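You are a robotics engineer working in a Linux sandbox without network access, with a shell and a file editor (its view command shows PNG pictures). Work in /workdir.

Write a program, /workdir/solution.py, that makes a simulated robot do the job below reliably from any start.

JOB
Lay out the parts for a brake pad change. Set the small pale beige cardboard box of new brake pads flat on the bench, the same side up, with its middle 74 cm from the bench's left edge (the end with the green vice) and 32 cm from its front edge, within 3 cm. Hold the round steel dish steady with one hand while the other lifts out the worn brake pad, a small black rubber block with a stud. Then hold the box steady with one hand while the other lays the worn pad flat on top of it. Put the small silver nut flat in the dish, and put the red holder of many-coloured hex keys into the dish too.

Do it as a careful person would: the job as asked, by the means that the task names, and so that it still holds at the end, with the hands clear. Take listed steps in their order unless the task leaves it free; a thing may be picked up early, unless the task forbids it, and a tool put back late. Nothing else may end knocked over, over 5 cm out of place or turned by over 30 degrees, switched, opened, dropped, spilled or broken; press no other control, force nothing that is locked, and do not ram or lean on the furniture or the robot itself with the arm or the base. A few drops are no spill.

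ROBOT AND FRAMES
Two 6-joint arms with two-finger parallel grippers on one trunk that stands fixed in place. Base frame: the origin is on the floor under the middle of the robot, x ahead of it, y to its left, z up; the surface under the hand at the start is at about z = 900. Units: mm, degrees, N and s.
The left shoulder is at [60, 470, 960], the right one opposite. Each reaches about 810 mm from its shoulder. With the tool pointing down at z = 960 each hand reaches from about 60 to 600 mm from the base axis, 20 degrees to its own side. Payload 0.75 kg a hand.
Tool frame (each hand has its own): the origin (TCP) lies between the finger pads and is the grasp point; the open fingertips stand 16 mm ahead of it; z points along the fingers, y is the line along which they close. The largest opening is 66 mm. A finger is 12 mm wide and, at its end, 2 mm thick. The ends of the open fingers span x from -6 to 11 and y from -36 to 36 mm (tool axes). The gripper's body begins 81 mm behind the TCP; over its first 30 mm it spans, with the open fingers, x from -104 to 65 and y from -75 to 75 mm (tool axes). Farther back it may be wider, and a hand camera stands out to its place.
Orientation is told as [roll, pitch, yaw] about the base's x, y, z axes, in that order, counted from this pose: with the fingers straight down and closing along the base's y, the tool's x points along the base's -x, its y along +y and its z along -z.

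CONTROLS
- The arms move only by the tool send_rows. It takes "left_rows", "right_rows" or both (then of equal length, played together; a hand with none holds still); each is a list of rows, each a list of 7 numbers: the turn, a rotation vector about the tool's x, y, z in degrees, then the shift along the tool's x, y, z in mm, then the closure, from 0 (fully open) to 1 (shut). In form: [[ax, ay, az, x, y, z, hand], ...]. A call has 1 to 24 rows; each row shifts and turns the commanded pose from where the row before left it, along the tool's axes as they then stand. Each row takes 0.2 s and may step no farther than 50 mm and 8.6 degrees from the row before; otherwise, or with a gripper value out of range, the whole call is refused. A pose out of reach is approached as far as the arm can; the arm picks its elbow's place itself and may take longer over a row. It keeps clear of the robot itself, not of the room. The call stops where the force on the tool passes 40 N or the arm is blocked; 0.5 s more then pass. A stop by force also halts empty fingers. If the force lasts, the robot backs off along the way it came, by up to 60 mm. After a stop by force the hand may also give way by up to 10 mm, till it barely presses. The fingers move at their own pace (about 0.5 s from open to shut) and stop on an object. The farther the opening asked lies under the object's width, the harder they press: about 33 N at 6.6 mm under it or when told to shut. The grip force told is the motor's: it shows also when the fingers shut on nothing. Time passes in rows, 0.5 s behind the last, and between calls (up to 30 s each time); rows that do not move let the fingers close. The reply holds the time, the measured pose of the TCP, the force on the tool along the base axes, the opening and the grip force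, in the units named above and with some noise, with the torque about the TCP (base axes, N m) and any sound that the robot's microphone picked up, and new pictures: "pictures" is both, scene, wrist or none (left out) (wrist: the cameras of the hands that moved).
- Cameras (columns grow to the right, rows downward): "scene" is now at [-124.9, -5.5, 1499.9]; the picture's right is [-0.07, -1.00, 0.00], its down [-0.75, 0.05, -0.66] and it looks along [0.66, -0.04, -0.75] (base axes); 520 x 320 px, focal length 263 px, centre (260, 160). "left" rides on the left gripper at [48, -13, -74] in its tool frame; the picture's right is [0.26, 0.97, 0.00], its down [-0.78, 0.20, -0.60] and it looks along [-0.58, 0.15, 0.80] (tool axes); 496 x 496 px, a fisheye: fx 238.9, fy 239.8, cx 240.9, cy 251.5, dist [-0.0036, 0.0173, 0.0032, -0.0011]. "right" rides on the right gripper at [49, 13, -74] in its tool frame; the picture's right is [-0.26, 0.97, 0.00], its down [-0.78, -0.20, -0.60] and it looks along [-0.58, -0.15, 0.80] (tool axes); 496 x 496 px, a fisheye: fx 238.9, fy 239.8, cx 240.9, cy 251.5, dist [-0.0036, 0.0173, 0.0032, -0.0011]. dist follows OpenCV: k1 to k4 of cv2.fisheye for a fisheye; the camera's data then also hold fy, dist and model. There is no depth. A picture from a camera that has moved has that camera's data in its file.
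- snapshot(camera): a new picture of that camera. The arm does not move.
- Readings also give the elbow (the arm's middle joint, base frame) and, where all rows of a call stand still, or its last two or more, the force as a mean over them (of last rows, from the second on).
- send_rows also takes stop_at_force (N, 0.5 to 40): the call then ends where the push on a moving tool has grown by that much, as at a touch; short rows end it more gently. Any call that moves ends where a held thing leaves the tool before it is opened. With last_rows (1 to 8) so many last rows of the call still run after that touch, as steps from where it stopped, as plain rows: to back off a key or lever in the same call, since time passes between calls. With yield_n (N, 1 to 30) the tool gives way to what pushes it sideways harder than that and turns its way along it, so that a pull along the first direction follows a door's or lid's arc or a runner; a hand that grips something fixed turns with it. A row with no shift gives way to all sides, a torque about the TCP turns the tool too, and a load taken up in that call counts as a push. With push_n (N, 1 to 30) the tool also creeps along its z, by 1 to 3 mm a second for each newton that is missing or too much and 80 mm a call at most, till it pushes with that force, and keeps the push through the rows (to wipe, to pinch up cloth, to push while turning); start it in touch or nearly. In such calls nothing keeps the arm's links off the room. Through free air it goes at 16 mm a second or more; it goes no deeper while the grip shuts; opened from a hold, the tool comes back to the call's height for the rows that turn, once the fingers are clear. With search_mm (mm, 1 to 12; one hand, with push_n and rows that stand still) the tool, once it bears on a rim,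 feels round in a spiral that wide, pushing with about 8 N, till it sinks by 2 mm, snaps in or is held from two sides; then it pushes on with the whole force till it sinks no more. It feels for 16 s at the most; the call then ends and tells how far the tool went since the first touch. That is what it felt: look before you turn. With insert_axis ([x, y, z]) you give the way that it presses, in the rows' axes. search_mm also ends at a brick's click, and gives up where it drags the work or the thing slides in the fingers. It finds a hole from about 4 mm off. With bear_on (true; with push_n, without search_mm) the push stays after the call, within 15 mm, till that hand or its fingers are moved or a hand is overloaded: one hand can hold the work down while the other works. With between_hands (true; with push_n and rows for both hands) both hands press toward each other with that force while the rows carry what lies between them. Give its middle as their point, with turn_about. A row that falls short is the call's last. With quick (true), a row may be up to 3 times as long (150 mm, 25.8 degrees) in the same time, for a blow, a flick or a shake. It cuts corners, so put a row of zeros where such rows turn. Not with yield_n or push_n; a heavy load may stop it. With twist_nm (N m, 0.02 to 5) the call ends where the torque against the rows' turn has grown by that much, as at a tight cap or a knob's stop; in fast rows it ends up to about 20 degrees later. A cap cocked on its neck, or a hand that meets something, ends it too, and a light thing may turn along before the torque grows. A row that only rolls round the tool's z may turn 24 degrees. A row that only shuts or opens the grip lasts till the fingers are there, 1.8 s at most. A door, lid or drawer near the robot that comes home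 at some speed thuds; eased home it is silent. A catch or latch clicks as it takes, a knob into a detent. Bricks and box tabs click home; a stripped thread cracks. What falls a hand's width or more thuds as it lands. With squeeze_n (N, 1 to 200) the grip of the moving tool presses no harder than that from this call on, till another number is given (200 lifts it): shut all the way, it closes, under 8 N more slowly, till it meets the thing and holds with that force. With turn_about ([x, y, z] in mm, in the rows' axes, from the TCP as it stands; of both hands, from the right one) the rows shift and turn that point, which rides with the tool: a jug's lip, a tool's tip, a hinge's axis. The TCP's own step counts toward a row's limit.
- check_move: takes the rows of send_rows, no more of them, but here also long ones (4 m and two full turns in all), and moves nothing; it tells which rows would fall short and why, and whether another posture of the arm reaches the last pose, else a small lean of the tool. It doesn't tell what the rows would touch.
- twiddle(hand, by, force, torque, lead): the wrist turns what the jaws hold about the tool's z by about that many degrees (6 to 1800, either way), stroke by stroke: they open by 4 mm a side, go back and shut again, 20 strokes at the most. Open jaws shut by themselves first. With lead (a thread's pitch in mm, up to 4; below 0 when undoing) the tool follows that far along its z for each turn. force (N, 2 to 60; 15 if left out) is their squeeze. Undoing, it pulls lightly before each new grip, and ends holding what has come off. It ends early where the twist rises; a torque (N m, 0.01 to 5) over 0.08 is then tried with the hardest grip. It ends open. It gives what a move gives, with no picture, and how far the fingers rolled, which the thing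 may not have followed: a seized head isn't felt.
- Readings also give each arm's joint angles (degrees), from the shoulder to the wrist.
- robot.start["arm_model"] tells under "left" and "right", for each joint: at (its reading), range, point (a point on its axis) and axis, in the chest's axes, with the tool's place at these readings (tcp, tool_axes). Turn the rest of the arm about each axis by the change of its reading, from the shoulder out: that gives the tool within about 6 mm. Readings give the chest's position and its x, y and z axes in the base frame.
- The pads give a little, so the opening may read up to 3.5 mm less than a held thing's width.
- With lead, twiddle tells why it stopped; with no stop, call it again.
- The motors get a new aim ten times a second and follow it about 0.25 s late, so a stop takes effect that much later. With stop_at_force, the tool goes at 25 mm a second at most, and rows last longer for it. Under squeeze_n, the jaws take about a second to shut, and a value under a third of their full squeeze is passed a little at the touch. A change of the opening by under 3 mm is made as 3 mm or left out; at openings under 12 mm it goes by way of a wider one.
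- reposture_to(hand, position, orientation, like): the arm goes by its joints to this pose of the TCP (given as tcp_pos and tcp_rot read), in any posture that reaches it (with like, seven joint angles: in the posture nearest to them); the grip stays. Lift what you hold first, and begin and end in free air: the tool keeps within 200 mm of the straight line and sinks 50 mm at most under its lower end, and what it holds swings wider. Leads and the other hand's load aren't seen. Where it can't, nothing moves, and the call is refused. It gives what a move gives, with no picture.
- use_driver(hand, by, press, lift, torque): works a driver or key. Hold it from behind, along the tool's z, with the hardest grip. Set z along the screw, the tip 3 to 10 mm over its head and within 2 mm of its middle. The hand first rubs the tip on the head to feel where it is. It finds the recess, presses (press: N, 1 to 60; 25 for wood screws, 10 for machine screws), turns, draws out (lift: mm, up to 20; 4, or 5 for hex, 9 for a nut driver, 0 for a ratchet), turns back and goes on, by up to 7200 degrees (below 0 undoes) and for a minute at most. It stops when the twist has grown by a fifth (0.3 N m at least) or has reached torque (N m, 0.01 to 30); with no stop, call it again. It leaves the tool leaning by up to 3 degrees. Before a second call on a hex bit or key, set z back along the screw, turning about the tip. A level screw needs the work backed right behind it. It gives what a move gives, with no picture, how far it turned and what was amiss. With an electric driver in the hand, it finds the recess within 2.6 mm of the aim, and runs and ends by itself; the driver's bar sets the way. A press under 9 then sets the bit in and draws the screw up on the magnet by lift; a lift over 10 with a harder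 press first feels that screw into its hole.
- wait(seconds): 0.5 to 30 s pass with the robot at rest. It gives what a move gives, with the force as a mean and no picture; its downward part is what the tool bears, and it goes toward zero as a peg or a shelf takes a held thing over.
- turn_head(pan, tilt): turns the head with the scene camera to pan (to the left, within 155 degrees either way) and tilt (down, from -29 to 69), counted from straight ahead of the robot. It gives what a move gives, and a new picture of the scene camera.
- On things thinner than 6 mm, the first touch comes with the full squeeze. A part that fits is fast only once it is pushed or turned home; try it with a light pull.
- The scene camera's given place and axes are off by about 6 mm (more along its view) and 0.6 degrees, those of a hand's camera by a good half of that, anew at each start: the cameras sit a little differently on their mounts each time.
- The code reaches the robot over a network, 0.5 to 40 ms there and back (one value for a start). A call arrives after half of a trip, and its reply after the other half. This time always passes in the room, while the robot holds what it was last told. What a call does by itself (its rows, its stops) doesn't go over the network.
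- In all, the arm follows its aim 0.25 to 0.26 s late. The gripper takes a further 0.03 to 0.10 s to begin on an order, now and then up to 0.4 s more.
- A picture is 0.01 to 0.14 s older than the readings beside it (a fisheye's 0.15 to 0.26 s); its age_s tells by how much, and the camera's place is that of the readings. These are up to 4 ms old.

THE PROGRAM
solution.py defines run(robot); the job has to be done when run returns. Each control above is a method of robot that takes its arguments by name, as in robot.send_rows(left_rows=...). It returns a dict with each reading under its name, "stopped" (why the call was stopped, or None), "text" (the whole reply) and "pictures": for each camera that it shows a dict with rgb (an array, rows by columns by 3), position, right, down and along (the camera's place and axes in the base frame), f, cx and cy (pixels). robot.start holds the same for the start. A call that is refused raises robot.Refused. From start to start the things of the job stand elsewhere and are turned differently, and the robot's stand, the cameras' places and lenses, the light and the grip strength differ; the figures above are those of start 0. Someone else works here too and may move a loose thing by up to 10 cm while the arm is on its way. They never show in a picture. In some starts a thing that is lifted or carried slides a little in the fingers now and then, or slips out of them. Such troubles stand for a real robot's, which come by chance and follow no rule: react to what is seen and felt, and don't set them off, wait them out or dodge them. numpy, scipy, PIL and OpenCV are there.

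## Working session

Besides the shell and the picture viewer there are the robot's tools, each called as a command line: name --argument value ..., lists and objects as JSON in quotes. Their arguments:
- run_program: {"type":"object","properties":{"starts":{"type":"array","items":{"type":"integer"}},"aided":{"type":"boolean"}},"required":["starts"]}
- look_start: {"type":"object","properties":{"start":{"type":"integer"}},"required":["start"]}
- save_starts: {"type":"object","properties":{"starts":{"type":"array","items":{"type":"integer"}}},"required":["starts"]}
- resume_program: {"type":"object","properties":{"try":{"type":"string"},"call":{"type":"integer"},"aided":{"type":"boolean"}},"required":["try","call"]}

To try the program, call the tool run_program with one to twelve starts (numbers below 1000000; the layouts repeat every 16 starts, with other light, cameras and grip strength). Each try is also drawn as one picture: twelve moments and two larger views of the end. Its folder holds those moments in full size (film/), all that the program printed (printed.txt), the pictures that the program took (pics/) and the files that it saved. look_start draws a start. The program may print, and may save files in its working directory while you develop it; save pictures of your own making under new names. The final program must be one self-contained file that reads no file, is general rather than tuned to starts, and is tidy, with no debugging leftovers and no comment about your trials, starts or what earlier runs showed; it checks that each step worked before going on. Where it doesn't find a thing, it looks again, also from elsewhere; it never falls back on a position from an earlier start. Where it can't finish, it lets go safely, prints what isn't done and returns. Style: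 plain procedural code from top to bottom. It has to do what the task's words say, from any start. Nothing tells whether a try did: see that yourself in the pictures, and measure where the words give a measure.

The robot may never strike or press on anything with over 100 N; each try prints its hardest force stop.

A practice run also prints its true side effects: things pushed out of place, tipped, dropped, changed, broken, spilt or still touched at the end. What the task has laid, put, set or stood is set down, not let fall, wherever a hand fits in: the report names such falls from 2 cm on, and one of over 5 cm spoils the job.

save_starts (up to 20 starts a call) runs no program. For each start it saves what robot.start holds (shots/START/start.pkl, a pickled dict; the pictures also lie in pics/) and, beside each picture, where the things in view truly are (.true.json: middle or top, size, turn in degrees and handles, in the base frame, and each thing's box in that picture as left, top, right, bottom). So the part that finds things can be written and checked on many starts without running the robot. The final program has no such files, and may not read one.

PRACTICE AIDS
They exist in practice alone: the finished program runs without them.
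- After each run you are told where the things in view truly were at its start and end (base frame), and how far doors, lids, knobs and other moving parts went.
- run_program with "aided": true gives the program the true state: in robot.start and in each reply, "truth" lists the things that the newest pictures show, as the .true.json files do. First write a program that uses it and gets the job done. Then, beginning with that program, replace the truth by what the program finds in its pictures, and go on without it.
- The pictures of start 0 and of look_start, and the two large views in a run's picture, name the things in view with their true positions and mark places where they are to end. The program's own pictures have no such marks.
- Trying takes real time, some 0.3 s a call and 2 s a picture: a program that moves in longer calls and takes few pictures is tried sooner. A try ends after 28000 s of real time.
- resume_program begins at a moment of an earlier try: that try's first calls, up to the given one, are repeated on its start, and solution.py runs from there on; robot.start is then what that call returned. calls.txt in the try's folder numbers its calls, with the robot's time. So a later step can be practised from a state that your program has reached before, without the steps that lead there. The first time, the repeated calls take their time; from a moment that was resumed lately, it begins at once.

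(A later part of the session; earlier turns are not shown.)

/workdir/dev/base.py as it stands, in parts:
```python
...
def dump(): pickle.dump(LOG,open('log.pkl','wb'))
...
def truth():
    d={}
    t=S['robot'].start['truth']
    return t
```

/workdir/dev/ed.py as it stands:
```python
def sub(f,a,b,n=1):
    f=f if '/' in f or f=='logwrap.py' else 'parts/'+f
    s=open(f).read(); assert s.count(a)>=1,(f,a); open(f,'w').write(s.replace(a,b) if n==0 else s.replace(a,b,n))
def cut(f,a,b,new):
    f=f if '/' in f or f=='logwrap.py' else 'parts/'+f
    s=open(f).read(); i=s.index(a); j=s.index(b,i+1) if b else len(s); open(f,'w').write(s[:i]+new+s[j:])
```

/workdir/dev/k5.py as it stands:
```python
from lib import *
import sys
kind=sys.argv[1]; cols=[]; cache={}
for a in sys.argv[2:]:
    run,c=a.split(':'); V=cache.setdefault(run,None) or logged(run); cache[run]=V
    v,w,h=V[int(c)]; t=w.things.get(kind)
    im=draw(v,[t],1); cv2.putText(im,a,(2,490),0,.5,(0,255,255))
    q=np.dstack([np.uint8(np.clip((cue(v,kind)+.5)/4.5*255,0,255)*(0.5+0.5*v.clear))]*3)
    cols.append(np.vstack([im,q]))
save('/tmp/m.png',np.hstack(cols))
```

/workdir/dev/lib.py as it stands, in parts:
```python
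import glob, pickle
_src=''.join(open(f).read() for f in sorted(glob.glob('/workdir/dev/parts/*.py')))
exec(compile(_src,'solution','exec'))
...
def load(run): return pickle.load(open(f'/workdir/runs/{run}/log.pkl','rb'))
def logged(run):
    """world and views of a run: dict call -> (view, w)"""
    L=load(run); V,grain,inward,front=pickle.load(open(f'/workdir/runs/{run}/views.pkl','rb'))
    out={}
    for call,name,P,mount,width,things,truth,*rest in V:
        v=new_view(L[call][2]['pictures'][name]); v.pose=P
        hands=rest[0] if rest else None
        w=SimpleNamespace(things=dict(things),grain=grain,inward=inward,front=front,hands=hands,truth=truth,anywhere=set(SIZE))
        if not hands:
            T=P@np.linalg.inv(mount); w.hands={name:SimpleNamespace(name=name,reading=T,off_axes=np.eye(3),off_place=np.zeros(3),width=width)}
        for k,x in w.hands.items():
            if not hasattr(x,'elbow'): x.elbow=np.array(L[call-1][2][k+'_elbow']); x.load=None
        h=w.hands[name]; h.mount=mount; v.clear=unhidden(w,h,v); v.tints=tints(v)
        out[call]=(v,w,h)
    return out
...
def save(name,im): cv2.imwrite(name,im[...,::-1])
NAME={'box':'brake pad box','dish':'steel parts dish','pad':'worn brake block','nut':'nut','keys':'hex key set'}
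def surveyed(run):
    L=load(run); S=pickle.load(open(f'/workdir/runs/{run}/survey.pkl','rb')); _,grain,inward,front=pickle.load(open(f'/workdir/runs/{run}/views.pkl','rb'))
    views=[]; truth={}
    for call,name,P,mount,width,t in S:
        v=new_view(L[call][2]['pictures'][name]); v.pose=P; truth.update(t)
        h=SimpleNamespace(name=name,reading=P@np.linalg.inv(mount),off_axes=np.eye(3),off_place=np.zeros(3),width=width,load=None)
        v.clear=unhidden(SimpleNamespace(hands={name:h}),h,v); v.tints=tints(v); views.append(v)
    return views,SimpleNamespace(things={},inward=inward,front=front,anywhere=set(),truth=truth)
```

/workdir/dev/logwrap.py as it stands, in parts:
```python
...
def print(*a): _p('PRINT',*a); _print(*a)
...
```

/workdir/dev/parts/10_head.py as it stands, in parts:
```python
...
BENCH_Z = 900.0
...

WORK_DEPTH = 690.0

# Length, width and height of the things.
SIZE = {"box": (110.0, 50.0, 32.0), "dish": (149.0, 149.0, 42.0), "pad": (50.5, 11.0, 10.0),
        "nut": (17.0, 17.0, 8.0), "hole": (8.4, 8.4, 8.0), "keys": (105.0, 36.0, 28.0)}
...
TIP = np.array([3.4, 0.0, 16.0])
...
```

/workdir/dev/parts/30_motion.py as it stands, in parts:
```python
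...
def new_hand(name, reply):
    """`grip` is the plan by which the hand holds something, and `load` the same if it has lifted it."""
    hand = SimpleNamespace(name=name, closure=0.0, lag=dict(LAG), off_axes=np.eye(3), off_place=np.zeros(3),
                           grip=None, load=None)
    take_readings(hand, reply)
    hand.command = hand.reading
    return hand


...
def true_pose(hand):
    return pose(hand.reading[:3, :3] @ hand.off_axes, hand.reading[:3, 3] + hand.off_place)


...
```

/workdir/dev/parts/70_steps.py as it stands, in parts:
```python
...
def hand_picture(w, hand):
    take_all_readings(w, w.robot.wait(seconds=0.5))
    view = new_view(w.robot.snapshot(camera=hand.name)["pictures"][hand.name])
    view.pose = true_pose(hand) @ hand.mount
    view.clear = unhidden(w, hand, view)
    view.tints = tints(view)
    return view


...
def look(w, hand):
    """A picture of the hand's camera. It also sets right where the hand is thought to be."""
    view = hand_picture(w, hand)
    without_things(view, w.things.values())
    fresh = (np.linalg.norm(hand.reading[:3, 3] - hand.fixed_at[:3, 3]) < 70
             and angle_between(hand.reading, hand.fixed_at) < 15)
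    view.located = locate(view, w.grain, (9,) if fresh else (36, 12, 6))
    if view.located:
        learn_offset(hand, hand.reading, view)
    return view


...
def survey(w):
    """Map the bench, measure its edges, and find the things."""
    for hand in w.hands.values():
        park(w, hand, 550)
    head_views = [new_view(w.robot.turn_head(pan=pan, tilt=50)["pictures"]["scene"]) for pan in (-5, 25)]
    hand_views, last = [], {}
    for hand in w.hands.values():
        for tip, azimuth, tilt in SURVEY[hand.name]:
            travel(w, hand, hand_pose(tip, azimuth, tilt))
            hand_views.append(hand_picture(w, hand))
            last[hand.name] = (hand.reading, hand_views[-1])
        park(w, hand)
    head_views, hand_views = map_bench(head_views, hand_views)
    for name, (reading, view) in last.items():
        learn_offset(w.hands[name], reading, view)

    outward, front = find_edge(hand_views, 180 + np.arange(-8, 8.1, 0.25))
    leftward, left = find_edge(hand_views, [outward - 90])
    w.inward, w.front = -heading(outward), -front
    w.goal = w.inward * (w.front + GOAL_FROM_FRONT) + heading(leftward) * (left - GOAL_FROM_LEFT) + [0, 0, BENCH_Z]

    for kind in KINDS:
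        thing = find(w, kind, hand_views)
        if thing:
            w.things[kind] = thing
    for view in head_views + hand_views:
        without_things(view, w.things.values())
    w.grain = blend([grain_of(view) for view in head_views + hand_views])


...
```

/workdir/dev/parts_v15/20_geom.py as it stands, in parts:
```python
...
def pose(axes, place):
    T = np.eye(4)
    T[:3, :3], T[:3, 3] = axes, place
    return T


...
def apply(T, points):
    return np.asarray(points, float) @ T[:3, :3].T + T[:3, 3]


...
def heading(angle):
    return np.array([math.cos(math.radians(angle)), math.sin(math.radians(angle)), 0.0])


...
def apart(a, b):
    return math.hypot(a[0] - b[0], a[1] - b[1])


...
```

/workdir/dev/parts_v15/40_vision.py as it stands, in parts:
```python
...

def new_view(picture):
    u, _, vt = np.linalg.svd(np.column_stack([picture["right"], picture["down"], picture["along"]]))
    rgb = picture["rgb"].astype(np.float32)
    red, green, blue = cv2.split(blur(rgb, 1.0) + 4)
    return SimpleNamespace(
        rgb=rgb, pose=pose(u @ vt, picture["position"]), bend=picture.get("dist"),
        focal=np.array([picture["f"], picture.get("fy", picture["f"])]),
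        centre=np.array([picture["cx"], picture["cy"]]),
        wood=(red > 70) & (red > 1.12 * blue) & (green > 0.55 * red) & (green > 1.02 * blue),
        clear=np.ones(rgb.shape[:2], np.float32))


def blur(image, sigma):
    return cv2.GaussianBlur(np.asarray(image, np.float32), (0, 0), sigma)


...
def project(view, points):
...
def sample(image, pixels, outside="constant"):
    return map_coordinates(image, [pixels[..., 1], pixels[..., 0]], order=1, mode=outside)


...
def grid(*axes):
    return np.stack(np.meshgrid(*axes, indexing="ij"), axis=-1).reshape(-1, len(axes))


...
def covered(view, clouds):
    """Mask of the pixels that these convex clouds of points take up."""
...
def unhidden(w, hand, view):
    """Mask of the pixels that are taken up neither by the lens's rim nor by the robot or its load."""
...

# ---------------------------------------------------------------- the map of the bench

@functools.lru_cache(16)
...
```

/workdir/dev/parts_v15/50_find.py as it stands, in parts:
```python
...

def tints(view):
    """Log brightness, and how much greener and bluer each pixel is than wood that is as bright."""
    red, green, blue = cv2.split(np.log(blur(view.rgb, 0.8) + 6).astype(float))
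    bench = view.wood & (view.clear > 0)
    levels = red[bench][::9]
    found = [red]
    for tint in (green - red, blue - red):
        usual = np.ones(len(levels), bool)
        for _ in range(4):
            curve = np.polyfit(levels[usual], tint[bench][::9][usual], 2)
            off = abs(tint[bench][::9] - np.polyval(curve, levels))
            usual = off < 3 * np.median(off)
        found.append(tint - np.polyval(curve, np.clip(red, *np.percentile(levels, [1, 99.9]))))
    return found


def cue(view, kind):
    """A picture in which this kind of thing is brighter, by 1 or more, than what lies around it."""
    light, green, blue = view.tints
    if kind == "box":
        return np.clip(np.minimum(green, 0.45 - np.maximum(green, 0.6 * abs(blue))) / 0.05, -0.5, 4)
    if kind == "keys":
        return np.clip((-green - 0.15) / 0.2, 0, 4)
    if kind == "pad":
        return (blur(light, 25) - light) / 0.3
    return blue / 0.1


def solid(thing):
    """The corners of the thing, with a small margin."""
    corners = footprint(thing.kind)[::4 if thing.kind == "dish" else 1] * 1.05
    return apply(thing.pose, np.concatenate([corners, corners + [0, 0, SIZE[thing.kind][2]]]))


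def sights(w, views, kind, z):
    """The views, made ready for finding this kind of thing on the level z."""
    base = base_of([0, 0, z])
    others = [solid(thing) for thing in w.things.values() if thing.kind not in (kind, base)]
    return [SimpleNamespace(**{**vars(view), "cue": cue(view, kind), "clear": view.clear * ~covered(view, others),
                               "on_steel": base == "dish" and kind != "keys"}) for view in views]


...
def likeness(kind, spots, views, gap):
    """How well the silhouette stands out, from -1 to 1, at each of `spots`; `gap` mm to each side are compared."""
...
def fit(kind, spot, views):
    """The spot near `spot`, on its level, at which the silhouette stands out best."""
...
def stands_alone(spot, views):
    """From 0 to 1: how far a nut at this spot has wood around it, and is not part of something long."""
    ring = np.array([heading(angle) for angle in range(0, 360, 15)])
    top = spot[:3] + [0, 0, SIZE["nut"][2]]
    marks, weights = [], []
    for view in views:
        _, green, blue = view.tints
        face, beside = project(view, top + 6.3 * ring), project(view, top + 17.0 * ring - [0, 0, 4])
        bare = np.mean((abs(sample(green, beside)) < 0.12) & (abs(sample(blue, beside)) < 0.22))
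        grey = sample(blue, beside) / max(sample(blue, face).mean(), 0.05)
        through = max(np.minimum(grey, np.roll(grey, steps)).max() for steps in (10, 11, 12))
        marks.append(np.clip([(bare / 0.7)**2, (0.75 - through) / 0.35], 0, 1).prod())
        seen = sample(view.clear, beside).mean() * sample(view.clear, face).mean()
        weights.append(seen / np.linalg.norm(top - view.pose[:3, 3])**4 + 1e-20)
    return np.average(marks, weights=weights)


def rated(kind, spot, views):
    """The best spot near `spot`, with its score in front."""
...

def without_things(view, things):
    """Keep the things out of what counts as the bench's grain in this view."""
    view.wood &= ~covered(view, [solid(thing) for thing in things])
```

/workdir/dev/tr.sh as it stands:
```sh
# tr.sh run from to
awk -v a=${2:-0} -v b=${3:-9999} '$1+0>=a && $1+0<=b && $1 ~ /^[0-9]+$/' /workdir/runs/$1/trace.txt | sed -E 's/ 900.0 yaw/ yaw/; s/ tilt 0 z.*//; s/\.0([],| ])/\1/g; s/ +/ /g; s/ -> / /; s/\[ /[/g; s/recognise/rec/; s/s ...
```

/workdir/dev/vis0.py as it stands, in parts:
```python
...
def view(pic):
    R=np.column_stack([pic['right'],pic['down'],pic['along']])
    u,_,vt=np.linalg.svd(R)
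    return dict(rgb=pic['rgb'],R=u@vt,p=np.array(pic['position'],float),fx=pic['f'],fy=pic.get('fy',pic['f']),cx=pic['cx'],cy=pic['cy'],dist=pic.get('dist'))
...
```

View /tmp/m.png

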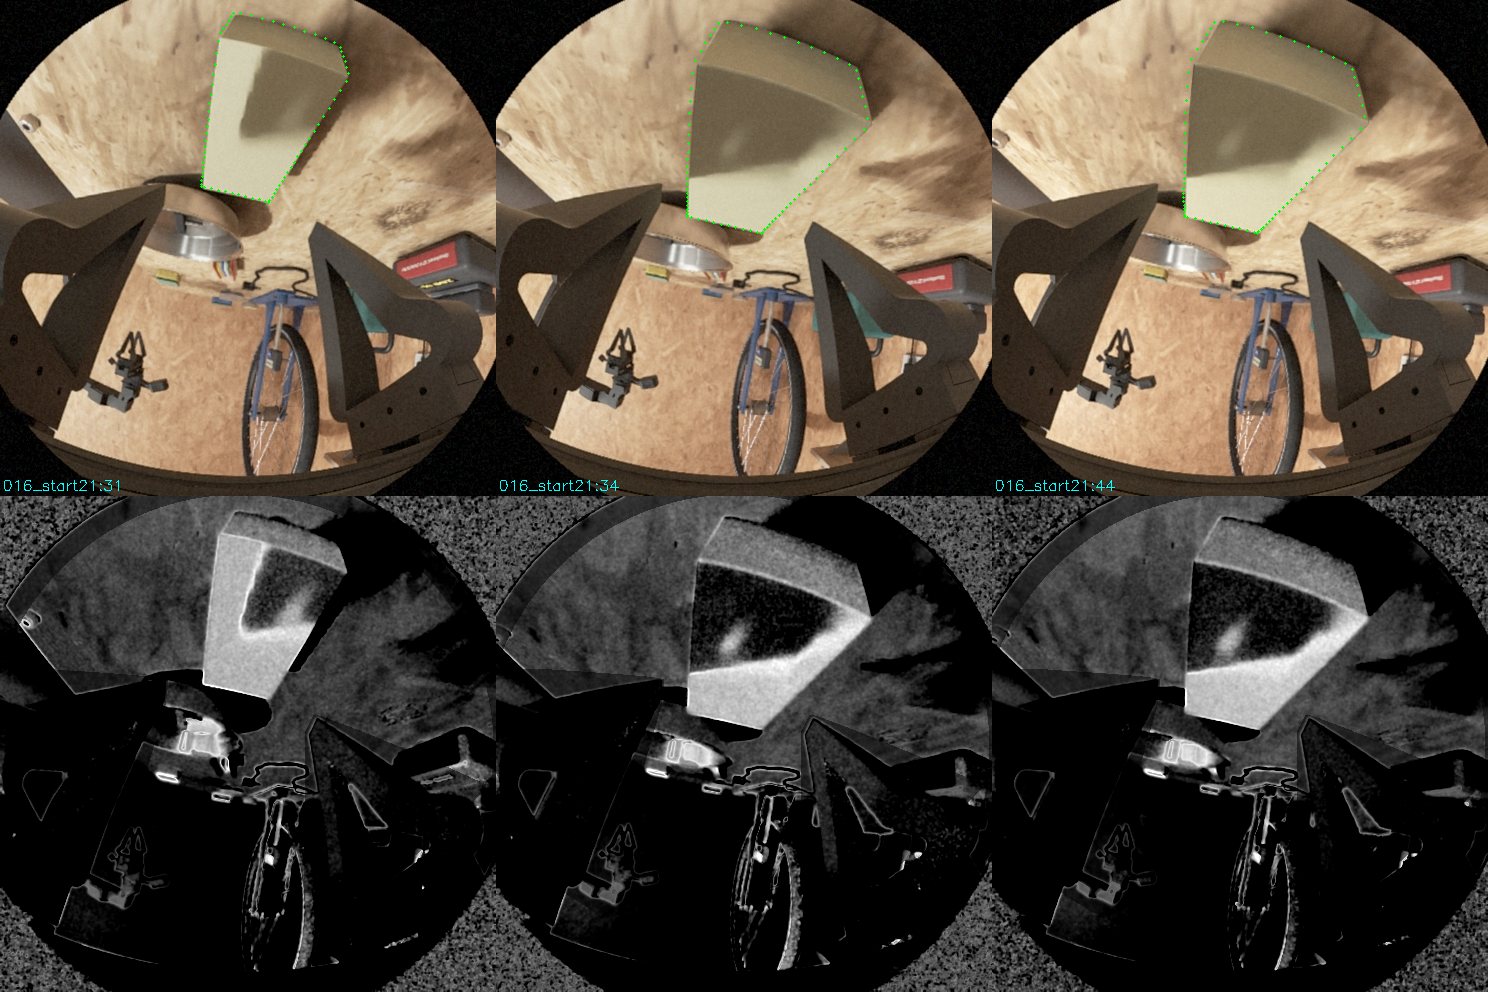

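```bash
cd /workdir/dev; ls /workdir/runs | tr '\n' ' '; cat > k6.py <<'E'
from lib import *
import sys,os
def benchmask(v):
    P=grid(np.arange(290,560,5.),np.arange(-450,500,5.),[900.]); px=project(v,P)
    ok=(sample(v.clear,px)>0.99)&((P-v.pose[:3,3])@v.pose[:3,2]>0)&(np.linalg.norm(P-v.pose[:3,3],axis=1)<450)
    return px[ok]
for d in sorted(glob.glob('/workdir/runs/01[3-6]*')):
    run=os.path.basename(d)
    if not os.path.exists(d+'/survey.pkl'): continue
    views,w=surveyed(run); s=run+' '
    for v in views:
        px=benchmask(v); c=np.array([np.median(sample(v.rgb[...,k],px)) for k in range(3)])
        s+='| %3.0f %.2f %.2f '%(c[0],np.log(c[1]/c[0]),np.log(c[2]/c[0]))
    print(s)
E
python3 k6.py; W=170 sh tr.sh 016_start10 95 200 | grep -v 'settle [012] calls' | head -70
```

```text
002_start8 003_start14 004_start0 005_start0 007_start1 007_start18 007_start35 008_start10 008_start12 008_start13 008_start14 008_start15 008_start2 008_start20 008_start27 008_start5 008_start7 008_start8 008_start9 009_start2 009_start5 010_start0 011_start0 012_start1 012_start2 012_start3 012_start4 012_start5 012_start6 013_start1 013_start2 013_start3 013_start4 013_start6 013_start7 013_start8 013_start9 014_start1 014_start2 015_start10 015_start11 015_start3 015_start4 015_start6 015_start7 015_start8 015_start9 016_start10 016_start16 016_start21 016_start28 016_start29 016_start3 016_start30 016_start31 016_start4 016_start7 013_start1 
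013_start2 
013_start3 
013_start4 
013_start6 
013_start7 
013_start8 
013_start9 
014_start1 | 201 -0.23 -0.51 | 193 -0.23 -0.52 | 183 -0.26 -0.55 | 169 -0.27 -0.56 | 208 -0.17 -0.40 | 175 -0.19 -0.44 | 174 -0.20 -0.43 
014_start2 | 198 -0.11 -0.32 | 200 -0.12 -0.33 | 168 -0.15 -0.39 | 171 -0.18 -0.40 | 213 -0.15 -0.38 | 208 -0.18 -0.44 | 198 -0.20 -0.46 
015_start10 | 182 -0.15 -0.35 | 167 -0.16 -0.36 | 176 -0.18 -0.39 | 149 -0.19 -0.38 | 173 -0.15 -0.32 | 172 -0.17 -0.35 | 150 -0.18 -0.35 
015_start11 | 225 -0.11 -0.35 | 220 -0.12 -0.37 | 212 -0.14 -0.42 | 193 -0.16 -0.45 | 208 -0.09 -0.29 | 203 -0.11 -0.33 | 185 -0.13 -0.37 
015_start3 | 201 -0.14 -0.40 | 213 -0.16 -0.43 | 192 -0.18 -0.49 | 173 -0.23 -0.52 | 243 -0.15 -0.43 | 251 -0.16 -0.47 | 199 -0.21 -0.52 
015_start4 | 218 -0.10 -0.28 | 244 -0.11 -0.30 | 226 -0.13 -0.34 | 204 -0.15 -0.37 | 221 -0.14 -0.32 | 228 -0.15 -0.36 | 195 -0.18 -0.40 
015_start6 | 215 -0.16 -0.39 | 214 -0.16 -0.40 | 207 -0.19 -0.46 | 199 -0.22 -0.47 | 233 -0.14 -0.36 | 210 -0.16 -0.41 | 201 -0.19 -0.44 
015_start7 | 194 -0.19 -0.47 | 222 -0.19 -0.47 | 200 -0.22 -0.51 | 184 -0.23 -0.52 | 204 -0.09 -0.25 | 192 -0.12 -0.30 | 185 -0.14 -0.30 
015_start8 | 174 -0.14 -0.32 | 170 -0.15 -0.33 | 159 -0.17 -0.36 | 151 -0.16 -0.36 | 191 -0.21 -0.43 | 179 -0.23 -0.46 | 141 -0.22 -0.45 
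015_start9 | 179 -0.18 -0.35 | 190 -0.18 -0.36 | 181 -0.20 -0.40 | 161 -0.22 -0.40 | 199 -0.16 -0.33 | 178 -0.19 -0.38 | 167 -0.20 -0.37 
016_start10 | 182 -0.15 -0.35 | 167 -0.16 -0.36 | 176 -0.18 -0.39 | 148 -0.19 -0.38 | 172 -0.15 -0.32 | 172 -0.17 -0.35 | 150 -0.18 -0.35 
016_start16 | 224 -0.15 -0.42 | 204 -0.16 -0.43 | 192 -0.20 -0.51 | 191 -0.22 -0.52 | 227 -0.15 -0.40 | 185 -0.17 -0.45 | 196 -0.21 -0.50 
016_start21 | 196 -0.14 -0.42 | 194 -0.14 -0.43 | 185 -0.18 -0.50 | 171 -0.19 -0.51 | 193 -0.10 -0.33 | 205 -0.12 -0.39 | 174 -0.16 -0.44 
016_start28 | 205 -0.13 -0.33 | 189 -0.13 -0.34 | 197 -0.16 -0.38 | 173 -0.18 -0.39 | 212 -0.15 -0.35 | 210 -0.17 -0.39 | 195 -0.19 -0.41 
016_start29 | 205 -0.14 -0.37 | 183 -0.15 -0.40 | 161 -0.18 -0.44 | 165 -0.19 -0.44 | 191 -0.15 -0.39 | 191 -0.17 -0.43 | 176 -0.19 -0.44 
016_start3 | 201 -0.14 -0.41 | 213 -0.15 -0.43 | 192 -0.18 -0.49 | 173 -0.23 -0.52 | 244 -0.15 -0.43 | 250 -0.16 -0.47 | 199 -0.21 -0.51 
016_start30 | 192 -0.16 -0.41 | 170 -0.19 -0.47 | 172 -0.21 -0.49 | 138 -0.19 -0.45 | 194 -0.18 -0.48 | 207 -0.20 -0.51 | 173 -0.23 -0.54 
016_start31 | 200 -0.25 -0.59 | 181 -0.27 -0.61 | 170 -0.30 -0.65 | 159 -0.31 -0.64 | 199 -0.20 -0.48 | 182 -0.24 -0.54 | 155 -0.26 -0.54 
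016_start4 | 218 -0.10 -0.28 | 244 -0.11 -0.30 | 225 -0.13 -0.34 | 204 -0.15 -0.37 | 221 -0.13 -0.32 | 228 -0.15 -0.36 | 195 -0.18 -0.40 
016_start7 | 194 -0.19 -0.47 | 222 -0.19 -0.47 | 201 -0.22 -0.51 | 184 -0.23 -0.52 | 204 -0.09 -0.25 | 192 -0.11 -0.30 | 185 -0.13 -0.30 
 96 look left off [-1.1 3.2 -0.7] [0. -0.5 -1.1] tip [541.9 102. 978.7] 
 96 rec 0.99 box 553.5 63.9 yaw 104.9 | true [556, 63] yaw -75.0
 99 look left off [-0.8 3.8 0.5] [0.3 -0.2 -0.9] tip [543.5 102.4 945.9] 
 99 rec 0.99 box 553.6 63.8 yaw 104.5 | true [556, 63] yaw -75.0
 101 drive touch miss [-0.1 0.1 -1.8] F [2.8, -2.8, 5] 
 102 open left 0: 49 force 11.3 
 102 set_down pad
 102 carry [552.6 36.1 937.9] az 70 tilt 48 tw 70
 102 low_legs [(15, 50)] 
 104 carry width 10.8 tip [553.3 35.7 955.2] 
 106 look right NL off [-1.4 1.1 3.3] [-0.2 -1.7 1.6] tip [553.3 35.8 955.3] 
 106 rec 0.87 box 555.4 65 yaw 103.7 | true [556, 63] yaw -76.0
 109 drive touch miss [2.6 -0.3 4.8] F [-0.2, -0.1, 5.1] 
 110 open right 27: 26.9 force 0.1 
 112 open left 66: 66 force 0 
 113 free_hands 2 
 113 relocate pad
 114 open right 66: 66 force 0 
 116 look right off [-1.8 -0.3 4. ] [-0.8 -1.3 1.7] tip [554.6 36.2 993.5] 
 116 rec 0.96 pad 561.2 47.2 932 yaw 69.4 | true [573, 43] yaw -111.0
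 116 lies_right ('pad', True) 
 116 close_in nut left cost 2.8 [454.9 145.7 902.5] az -45 tilt 30 tw -45 offset 0 open 36
 119 open left 36: 36.1 force 0.1 
 121 look left off [-1.1 3.1 -1.9] [-0.1 0.5 -1.1] tip [453.3 144.8 952.7] 
 121 rec 0.28 no nut 454.9 145.7 yaw 0 | true [458, 145] yaw -141.0
 121 find nut [31. 31. 30.] None 
 122 relocate nut
 123 open left 66: 66 force 0.2 
 125 look left off [-0.9 2.7 -2.1] [0. 0.6 -1. ] tip [453.4 144. 1006.8] 
 125 rec 0.96 nut 455.5 145.7 yaw 0 | true [458, 145] yaw -141.0
 125 close_in False (3s)
 125 close_in nut left cost 2.8 [455.5 145.7 902.5] az -45 tilt 30 tw -45 offset 0 open 36
 127 open left 36: 36.1 force 0.2 
 129 look left off [-0.7 3.2 -2.1] [-0.1 0.4 -1. ] tip [454. 147.5 957.8] 
 129 rec 0.41 no nut 455.5 145.7 yaw 0 | true [458, 145] yaw -141.0
 129 find nut [41. 39. 33.] None (3s)
 130 relocate nut
 131 open left 66: 66 force 0 
 133 look left off [-0.9 3. -2.6] [0. 0.5 -0.9] tip [454.7 148.9 1006.8] 
 133 rec 0.96 nut 455.4 146 yaw 0 | true [458, 145] yaw -141.0
 133 close_in False (4s)
 133 close_in nut left cost 2.8 [455.4 146. 902.5] az -45 tilt 30 tw -45 offset 0 open 36
 135 open left 36: 36.1 force 0 
 137 look left off [-0.8 3.4 -2.2] [-0.1 0.5 -1.1] tip [454.3 144.4 957.6] 
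 137 rec 0.58 no nut 455.4 146 yaw 0 | true [458, 145] yaw -141.0
 137 find nut [59. 37. 28.] None 
 138 relocate nut
 139 open left 66: 66 force 0 
 141 look left off [-1.1 3. -2.3] [0.1 0.4 -0.9] tip [455.1 144.9 1007.5] 
 141 rec 0.97 nut 455.4 145.8 yaw 0 | true [458, 145] yaw -141.0
 141 close_in False (3s)
 141 close_in nut left cost 2.8 [455.4 145.8 902.5] az -45 tilt 30 tw -45 offset 0 open 36
 143 open left 36: 36.1 force 0.2 
 145 look left off [-0.4 3.2 -1.9] [-0.2 0.5 -1.2] tip [455.5 145.6 955.7] 
 145 rec 0.34 no nut 455.4 145.8 yaw 0 | true [458, 145] yaw -141.0
 145 find nut [36. 29. 28.] None 
 146 relocate nut
 147 open left 66: 66 force 0.1 
 149 look left off [-1. 3. -2.3] [0.1 0.4 -0.9] tip [455.5 145.3 1004.4] 
 149 rec 0.96 nut 455.5 145.9 yaw 0 | true [458, 145] yaw -141.0
 149 close_in False (3s)
 150 close_in nut left cost 2.8 [455.5 145.9 902.5] az -45 tilt 30 tw -45 offset 0 open 36
 152 open left 36: 36.1 force 0.1 
 154 look left off [-0.9 3.5 -2.3] [-0.1 0.5 -1. ] tip [455.1 146.3 956.2] 
 154 rec 0.41 no nut 455.5 145.9 yaw 0 | true [458, 145] yaw -141.0
 154 find nut [41. 39. 31.] None 
 155 relocate nut
 156 open left 66: 66 force 0 
 158 look left off [-1.2 3. -2.1] [0.1 0.5 -1. ] tip [455.9 146.1 1008.9] 
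 158 rec 0.96 nut 455.6 145.8 yaw 0 | true [458, 145] yaw -141.0
```

```bash
cd /workdir/dev; python3 k5.py nut 016_start10:121 016_start10:125 016_start10:145; python3 - <<'E'
from lib import *
V=logged('016_start10')
for c in (121,125,145):
    v,w,h=V[c]; t=w.things['nut']; r=sights(w,[v],'nut',900); s=fit('nut',np.append(t.place,0),r)
    print(c,s,likeness('nut',s[None],r,1.5),likeness('hole',s[None],r,1.5),stands_alone(s,r))
E
```

```text
121 [456.14 145.42 900.     0.  ] [0.82] [1.] 0.3372763668245926
125 [455.5  145.72 900.     0.  ] [0.96] [0.99] 1.0
145 [456.27 145.87 900.     0.  ] [0.77] [1.] 0.4436000349964171
```

View /tmp/m.png

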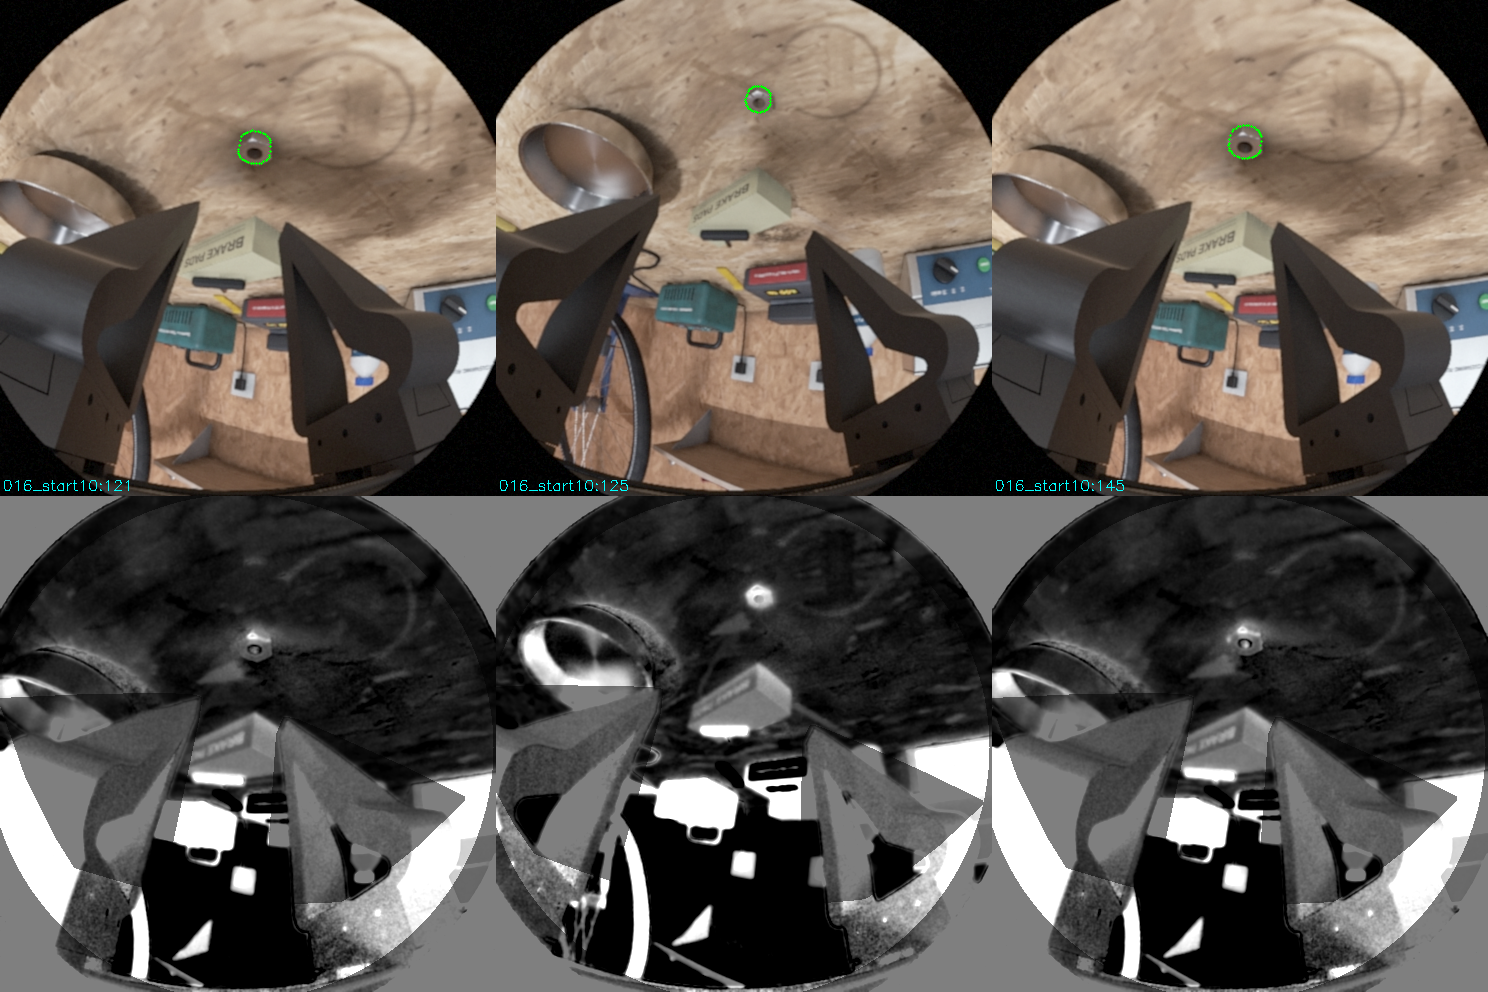

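```bash
cd /workdir/dev; rm -rf parts_v16; cp -r parts parts_v16; cp lib.py lib_v16.py; sed -i 's#/workdir/dev/parts/#/workdir/dev/parts_v16/#' lib_v16.py; cat > /tmp/e.py <<'E'
import sys; sys.path.insert(0,'/workdir/dev')
from ed import *
cut('40_vision.py','def new_view(picture):','def blur(','''def new_view(picture):
    u, _, vt = np.linalg.svd(np.column_stack([picture["right"], picture["down"], picture["along"]]))
    return SimpleNamespace(
        rgb=picture["rgb"].astype(np.float32), pose=pose(u @ vt, picture["position"]), bend=picture.get("dist"),
        focal=np.array([picture["f"], picture.get("fy", picture["f"])]),
        centre=np.array([picture["cx"], picture["cy"]]), clear=np.ones(picture["rgb"].shape[:2], np.float32))


''')
sub('40_vision.py','''# ---------------------------------------------------------------- the map of the bench
''','''def read_colours(view, solids=(), earlier=NO_COLOURS):
    """Give the view its `tints` and its mask of `wood`, and hand back samples of the bench's colours.

    The tints are the log brightness, and how much greener and bluer a pixel is than bare bench that is as bright.
    The `earlier` samples of this camera help out where little of the bench shows beside the `solids`.
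    """
    red, green, blue = cv2.split(np.log(blur(view.rgb, 0.8) + 6).astype(float))
    bare = ~covered(view, solids)
    steps = np.linspace(-2, 2, 121) * (view.pose[2, 3] - BENCH_Z)
    points = grid(steps + view.pose[0, 3], steps + view.pose[1, 3], [BENCH_Z])
    pixels = project(view, points[(abs(points[:, :2] - BENCH_MIDDLE) < OPEN_BENCH).all(axis=1)])
    pixels = pixels[sample(view.clear * bare, pixels) > 0.99]
    colours = np.column_stack([sample(image, pixels) for image in (red, green - red, blue - red)])
    colours = np.concatenate([colours, earlier[::len(earlier) // 300 + 1]])
    usual = (abs(colours - np.median(colours, axis=0)) < [1.5, 0.15, 0.3]).all(axis=1)
    for _ in range(4):
        curves = np.polyfit(colours[usual, 0], colours[usual, 1:], 2)
        off = abs(colours[:, 1:] - np.vander(colours[:, 0], 3) @ curves)
        usual = (off < 4 * np.median(off, axis=0)).all(axis=1)
    level = np.clip(red, *np.percentile(colours[usual, 0], [0.5, 99.9]))
    green, blue = (tint - red - np.polyval(curve, level) for tint, curve in zip((green, blue), curves.T))
    view.tints = red, green, blue
    view.wood = bare & (red > np.percentile(colours[usual, 0], 75) - 1.1) & (green > -0.25) & (blue < 0.2)
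    return colours[usual]


# ---------------------------------------------------------------- the map of the bench
''')
cut('50_find.py','def tints(view):','def cue(','')
cut('50_find.py','\n\ndef without_things(',None,'')
sub('10_head.py','''
WORK_DEPTH = 690.0
''','''# The part of the bench that is mostly bare, and how far back the parts may lie.
BENCH_MIDDLE, OPEN_BENCH, WORK_DEPTH = np.array([450.0, 0.0]), np.array([180.0, 600.0]), 690.0
NO_COLOURS = np.zeros((0, 3))
''')
sub('30_motion.py','grip=None, load=None)','grip=None, load=None, colours=NO_COLOURS)')
sub('70_steps.py','''    view.tints = tints(view)
''','''    hand.colours = read_colours(view, [solid(thing) for thing in w.things.values()], hand.colours)
''')
sub('70_steps.py','''    without_things(view, w.things.values())
    fresh''','''    fresh''')
sub('70_steps.py','''    hand_views, last = [], {}
''','''    for view in head_views:
        read_colours(view)
    hand_views, last = [], {}
''')
sub('70_steps.py','''        without_things(view, w.things.values())
''','''        view.wood &= ~covered(view, [solid(thing) for thing in w.things.values()])
''')
sub('50_find.py','''        grey = sample(blue, beside) / max(sample(blue, face).mean(), 0.05)
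''','''        usual = np.median(sample(blue, beside))
        grey = (sample(blue, beside) - usual) / max(sample(blue, face).mean() - usual, 0.05)
''')
s=open('/workdir/dev/lib.py').read()
s=s.replace("    out={}\n","    out={}; cols=dict(surveyed(run)[1].cols) if os.path.exists(f'/workdir/runs/{run}/survey.pkl') else {}\n").replace('import glob, pickle','import glob, pickle, os')
s=s.replace("v.clear=unhidden(w,h,v); v.tints=tints(v)","v.clear=unhidden(w,h,v); cols[name]=read_colours(v,[solid(t) for t in things.values()],cols.get(name,NO_COLOURS)); v.n=len(cols[name])")
s=s.replace("views=[]; truth={}","views=[]; truth={}; cols={}").replace("v.tints=tints(v); views.append(v)","cols[name]=read_colours(v,(),cols.get(name,NO_COLOURS)); views.append(v)").replace("truth=truth)\n","truth=truth,cols=cols)\n") 
s=s.replace("anywhere=set(SIZE))","anywhere=set(SIZE))")
open('/workdir/dev/lib.py','w').write(s)
E
python3 /tmp/e.py; grep -n 'cols' lib.py | cut -c1-200; cat > k4.py <<'E'
from lib import *
import sys
rows=[]
for run in sys.argv[1:]:
    views,w=surveyed(run); ims=[]
    for v in [views[0],views[1],views[2],views[4],views[5]]:
        im=v.rgb.copy(); im[~v.wood]=im[~v.wood]*0.5+[0,0,120]; ims.append(np.uint8(im))
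    L=load(run); hv=[new_view(r['pictures']['scene']) for n,k,r in L[:8] if n=='turn_head'][1]; read_colours(hv)
    im=hv.rgb.copy(); im[~hv.wood]=im[~hv.wood]*0.5+[0,0,120]; ims.append(np.pad(np.uint8(im),((0,176),(0,0),(0,0))))
    rows.append(np.hstack(ims))
save('/tmp/m.png',cv2.resize(np.vstack(rows),None,fx=.6,fy=.6,interpolation=cv2.INTER_AREA))
E
python3 k4.py 016_start31 016_start4 016_start7 016_start3
```

```text
9:    out={}; cols=dict(surveyed(run)[1].cols) if os.path.exists(f'/workdir/runs/{run}/survey.pkl') else {}
18:        h=w.hands[name]; h.mount=mount; v.clear=unhidden(w,h,v); cols[name]=read_colours(v,[solid(t) for t in things.values()],cols.get(name,NO_COLOURS)); v.n=len(cols[name])
21:def draw(v,things,scale=2,cols=((0,255,0),(255,0,255),(0,255,255),(255,255,0),(255,0,0))):
23:    for t,c in zip(things,cols*5):
32:    views=[]; truth={}; cols={}
36:        v.clear=unhidden(SimpleNamespace(hands={name:h}),h,v); cols[name]=read_colours(v,(),cols.get(name,NO_COLOURS)); views.append(v)
37:    return views,SimpleNamespace(things={},inward=inward,front=front,anywhere=set(),truth=truth,cols=cols)
```

View /tmp/m.png

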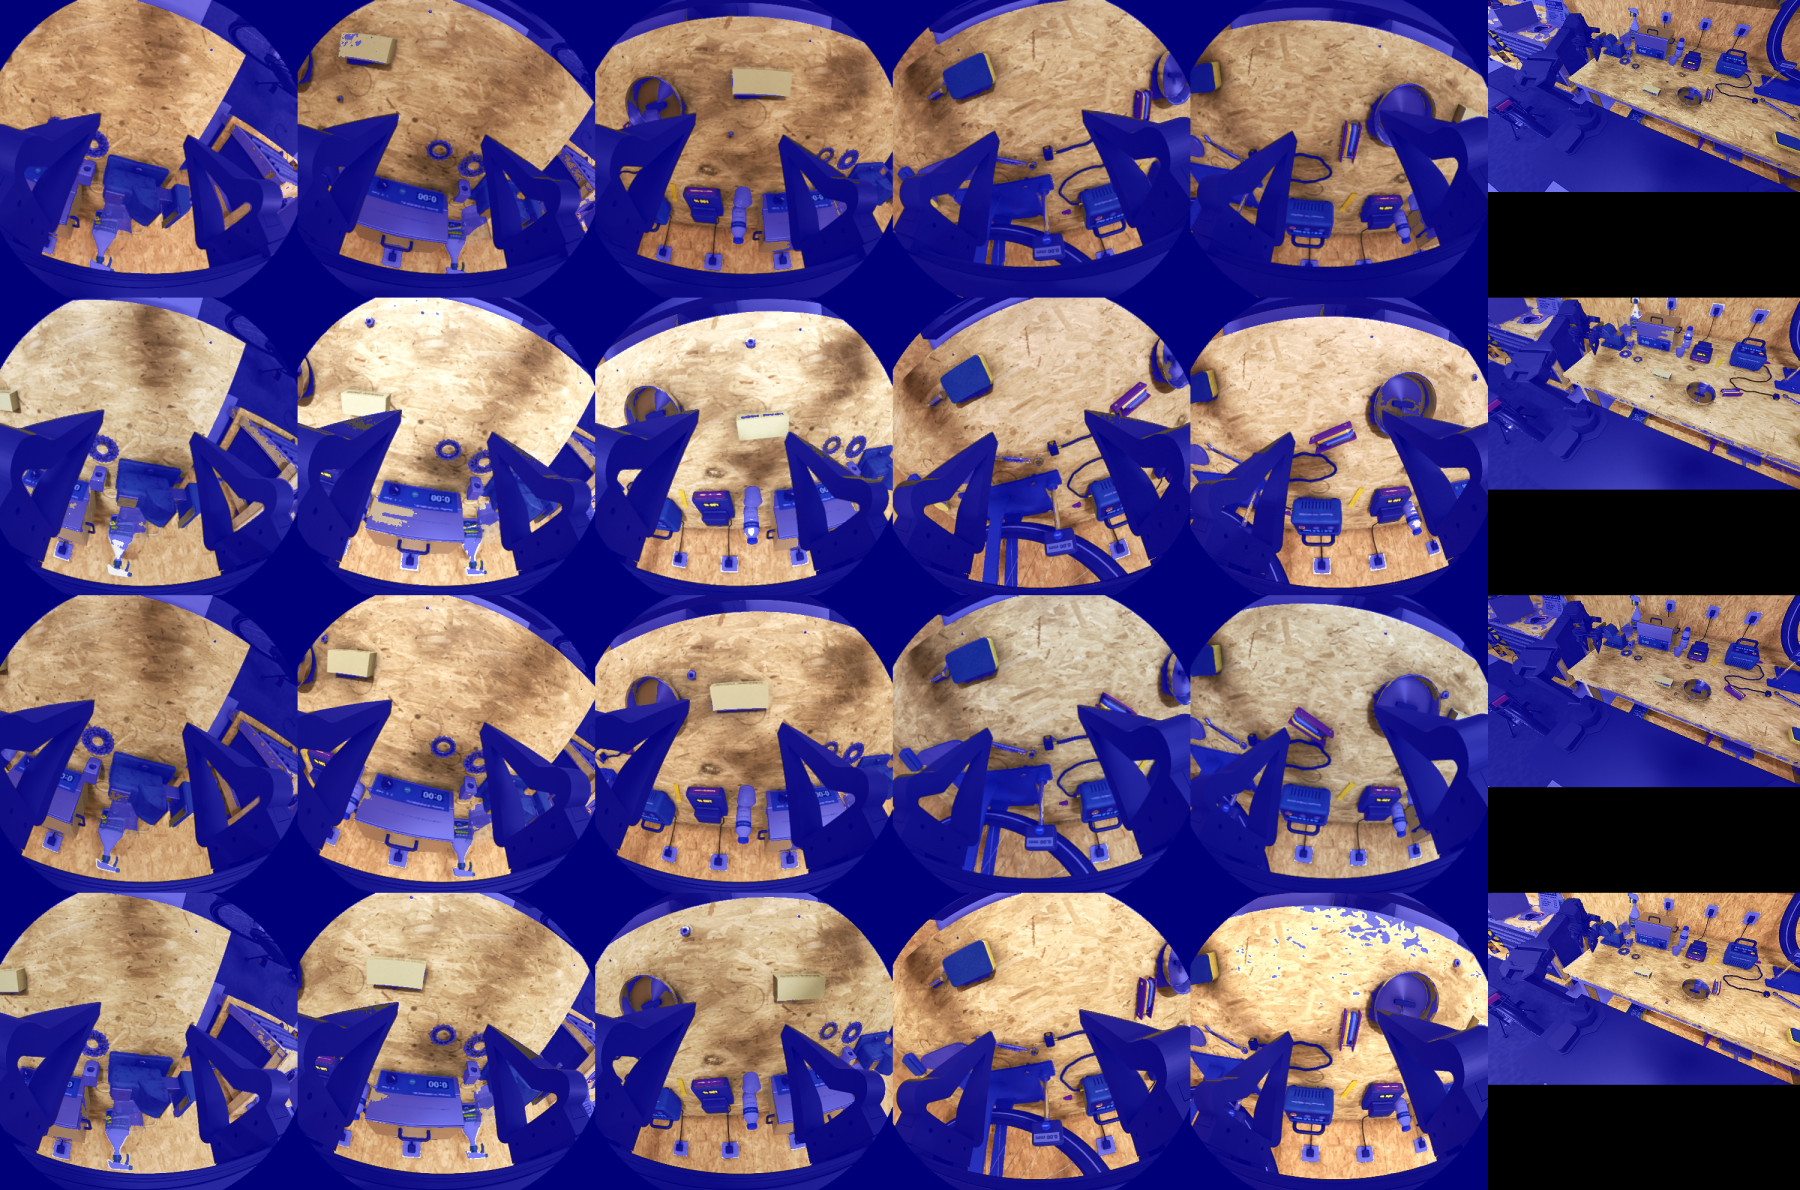

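```bash
cd /workdir/dev; cat j3.py; cat > k7.py <<'E'
import sys,glob,os
if sys.argv[1]=='old': from lib_v16 import *
else: from lib import *
out={}
for d in sorted(glob.glob('/workdir/runs/01[4-9]*')):
    run=os.path.basename(d)
    V=logged(run); n=0
    for call,(v,w,h) in V.items():
        if run in('016_start21','016_start31') and 70<call<520: continue
        for kind,t in w.things.items():
            q=w.truth.get(NAME[kind])
            if not q: continue
            c=np.array(q['centre'][:2])-(heading(q['yaw']+90)[:2]*10 if kind=='pad' else 0)
            if np.linalg.norm(c-t.place[:2])>12: continue
            tip=apply(true_pose(h),TIP)
            if apart(tip,t.place)>(85 if kind=='dish' else 55) : continue
            ready=sights(w,[v],kind,t.place[2]); sc,*spot=rated(kind,np.append(t.place,t.yaw),ready)
            out[run,call,kind]=(sc,np.array(spot[:2])-c,t.place[2],h.name,bool(h.load),tip[2])
pickle.dump(out,open('/tmp/rec_%s.pkl'%sys.argv[1],'wb'))
E
(python3 k7.py old & python3 k7.py new; wait); cat > k8.py <<'E'
import pickle,numpy as np,collections
A,B=[pickle.load(open(f'/tmp/rec_{n}.pkl','rb')) for n in ('old','new')]
G=collections.defaultdict(list)
for k in B:
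    if k in A: G[k[2],int(B[k][2]),B[k][4]].append(k)
for g,ks in sorted(G.items()):
    a,b=[np.array([D[k][0] for k in ks]) for D in (A,B)]; ea,eb=[np.array([np.linalg.norm(D[k][1]) for k in ks]) for D in (A,B)]
    print(g,len(ks),'old',np.percentile(a,[0,5,25,50]).round(2),'new',np.percentile(b,[0,5,25,50]).round(2),'err old',np.percentile(ea,[50,95,100]).round(1),'new',np.percentile(eb,[50,95,100]).round(1))
    print('     worst',[(k[0][2]+k[0][9:],k[1],round(A[k][0],2),round(B[k][0],2)) for k in sorted(ks,key=lambda k:B[k][0])[:5]])
E
python3 k8.py | sed 's/np.float64//g'
```

```text
from lib import *
import sys
for run in sys.argv[1:]:
    views,w=surveyed(run); out=[]
    for k in KINDS:
        t=find(w,k,views); 
        if t: w.things[k]=t
        best=w.found[0] if w.found else [0,0,0]
        false=[f for f in w.found if apart(f[1:3],best[1:3])>15][:1]
        out.append('%s %.2f/%s'%(k,best[0],'%.2f@%.0f,%.0f'%false[0][:3] if false else '-'))
    print(run,*out,flush=True)
Still running in the background as job /tmp/bash_jobs.1000/f28c927073e1 (pid 5628).bash:  5634 Killed                     python3 k7.py new
```

```bash
free -m; ps aux | grep k7 | head; ls -la /workdir/runs/016_start21/log.pkl; df -h /workdir | tail -1
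```

```text
               total        used        free      shared  buff/cache   available
Mem:            3984        1020        2965          13         218        2964
Swap:              0           0           0
agent     5660  0.0  0.0   4156  2600 ?        R    13:14   0:00 grep k7
-rw-r--r-- 1 agent agent 138057430 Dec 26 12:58 /workdir/runs/016_start21/log.pkl
/dev/vda        252G  4.4G   77G   6% /
```

```bash
kill -- -$(cat /tmp/bash_jobs.1000/f28c927073e1/pid); cd /workdir/dev; for f in lib.py lib_v16.py; do python3 - $f <<'E'
import sys
f=sys.argv[1]; s=open(f).read()
s=s.replace('def logged(run):','def logged(run): return dict(each_look(run))\ndef each_look(run,skip=lambda call:False):').replace("        v=new_view(L[call][2]['pictures'][name]); v.pose=P\n","        if skip(call): continue\n        v=new_view(L[call][2]['pictures'][name]); v.pose=P\n").replace("        out[call]=(v,w,h)\n    return out\n","        yield call,(v,w,h)\n")
open(f,'w').write(s)
E
done
sed -i "s/^    V=logged(run); n=0/    pass/; s/for call,(v,w,h) in V.items():/for call,(v,w,h) in each_look(run,lambda c:run in('016_start21','016_start31') and 70<c<520):/" k7.py; export OMP_NUM_THREADS=1 OPENBLAS_NUM_THREADS=1; time (python3 k7.py old & python3 k7.py new; wait); python3 k8.py | sed 's/np.float64//g'
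```

```text
real	2m15.608s
user	4m13.294s
sys	0m8.013s
python3.13: can't open file '/workdir/dev/k8.py': [Errno 2] No such file or directory
```

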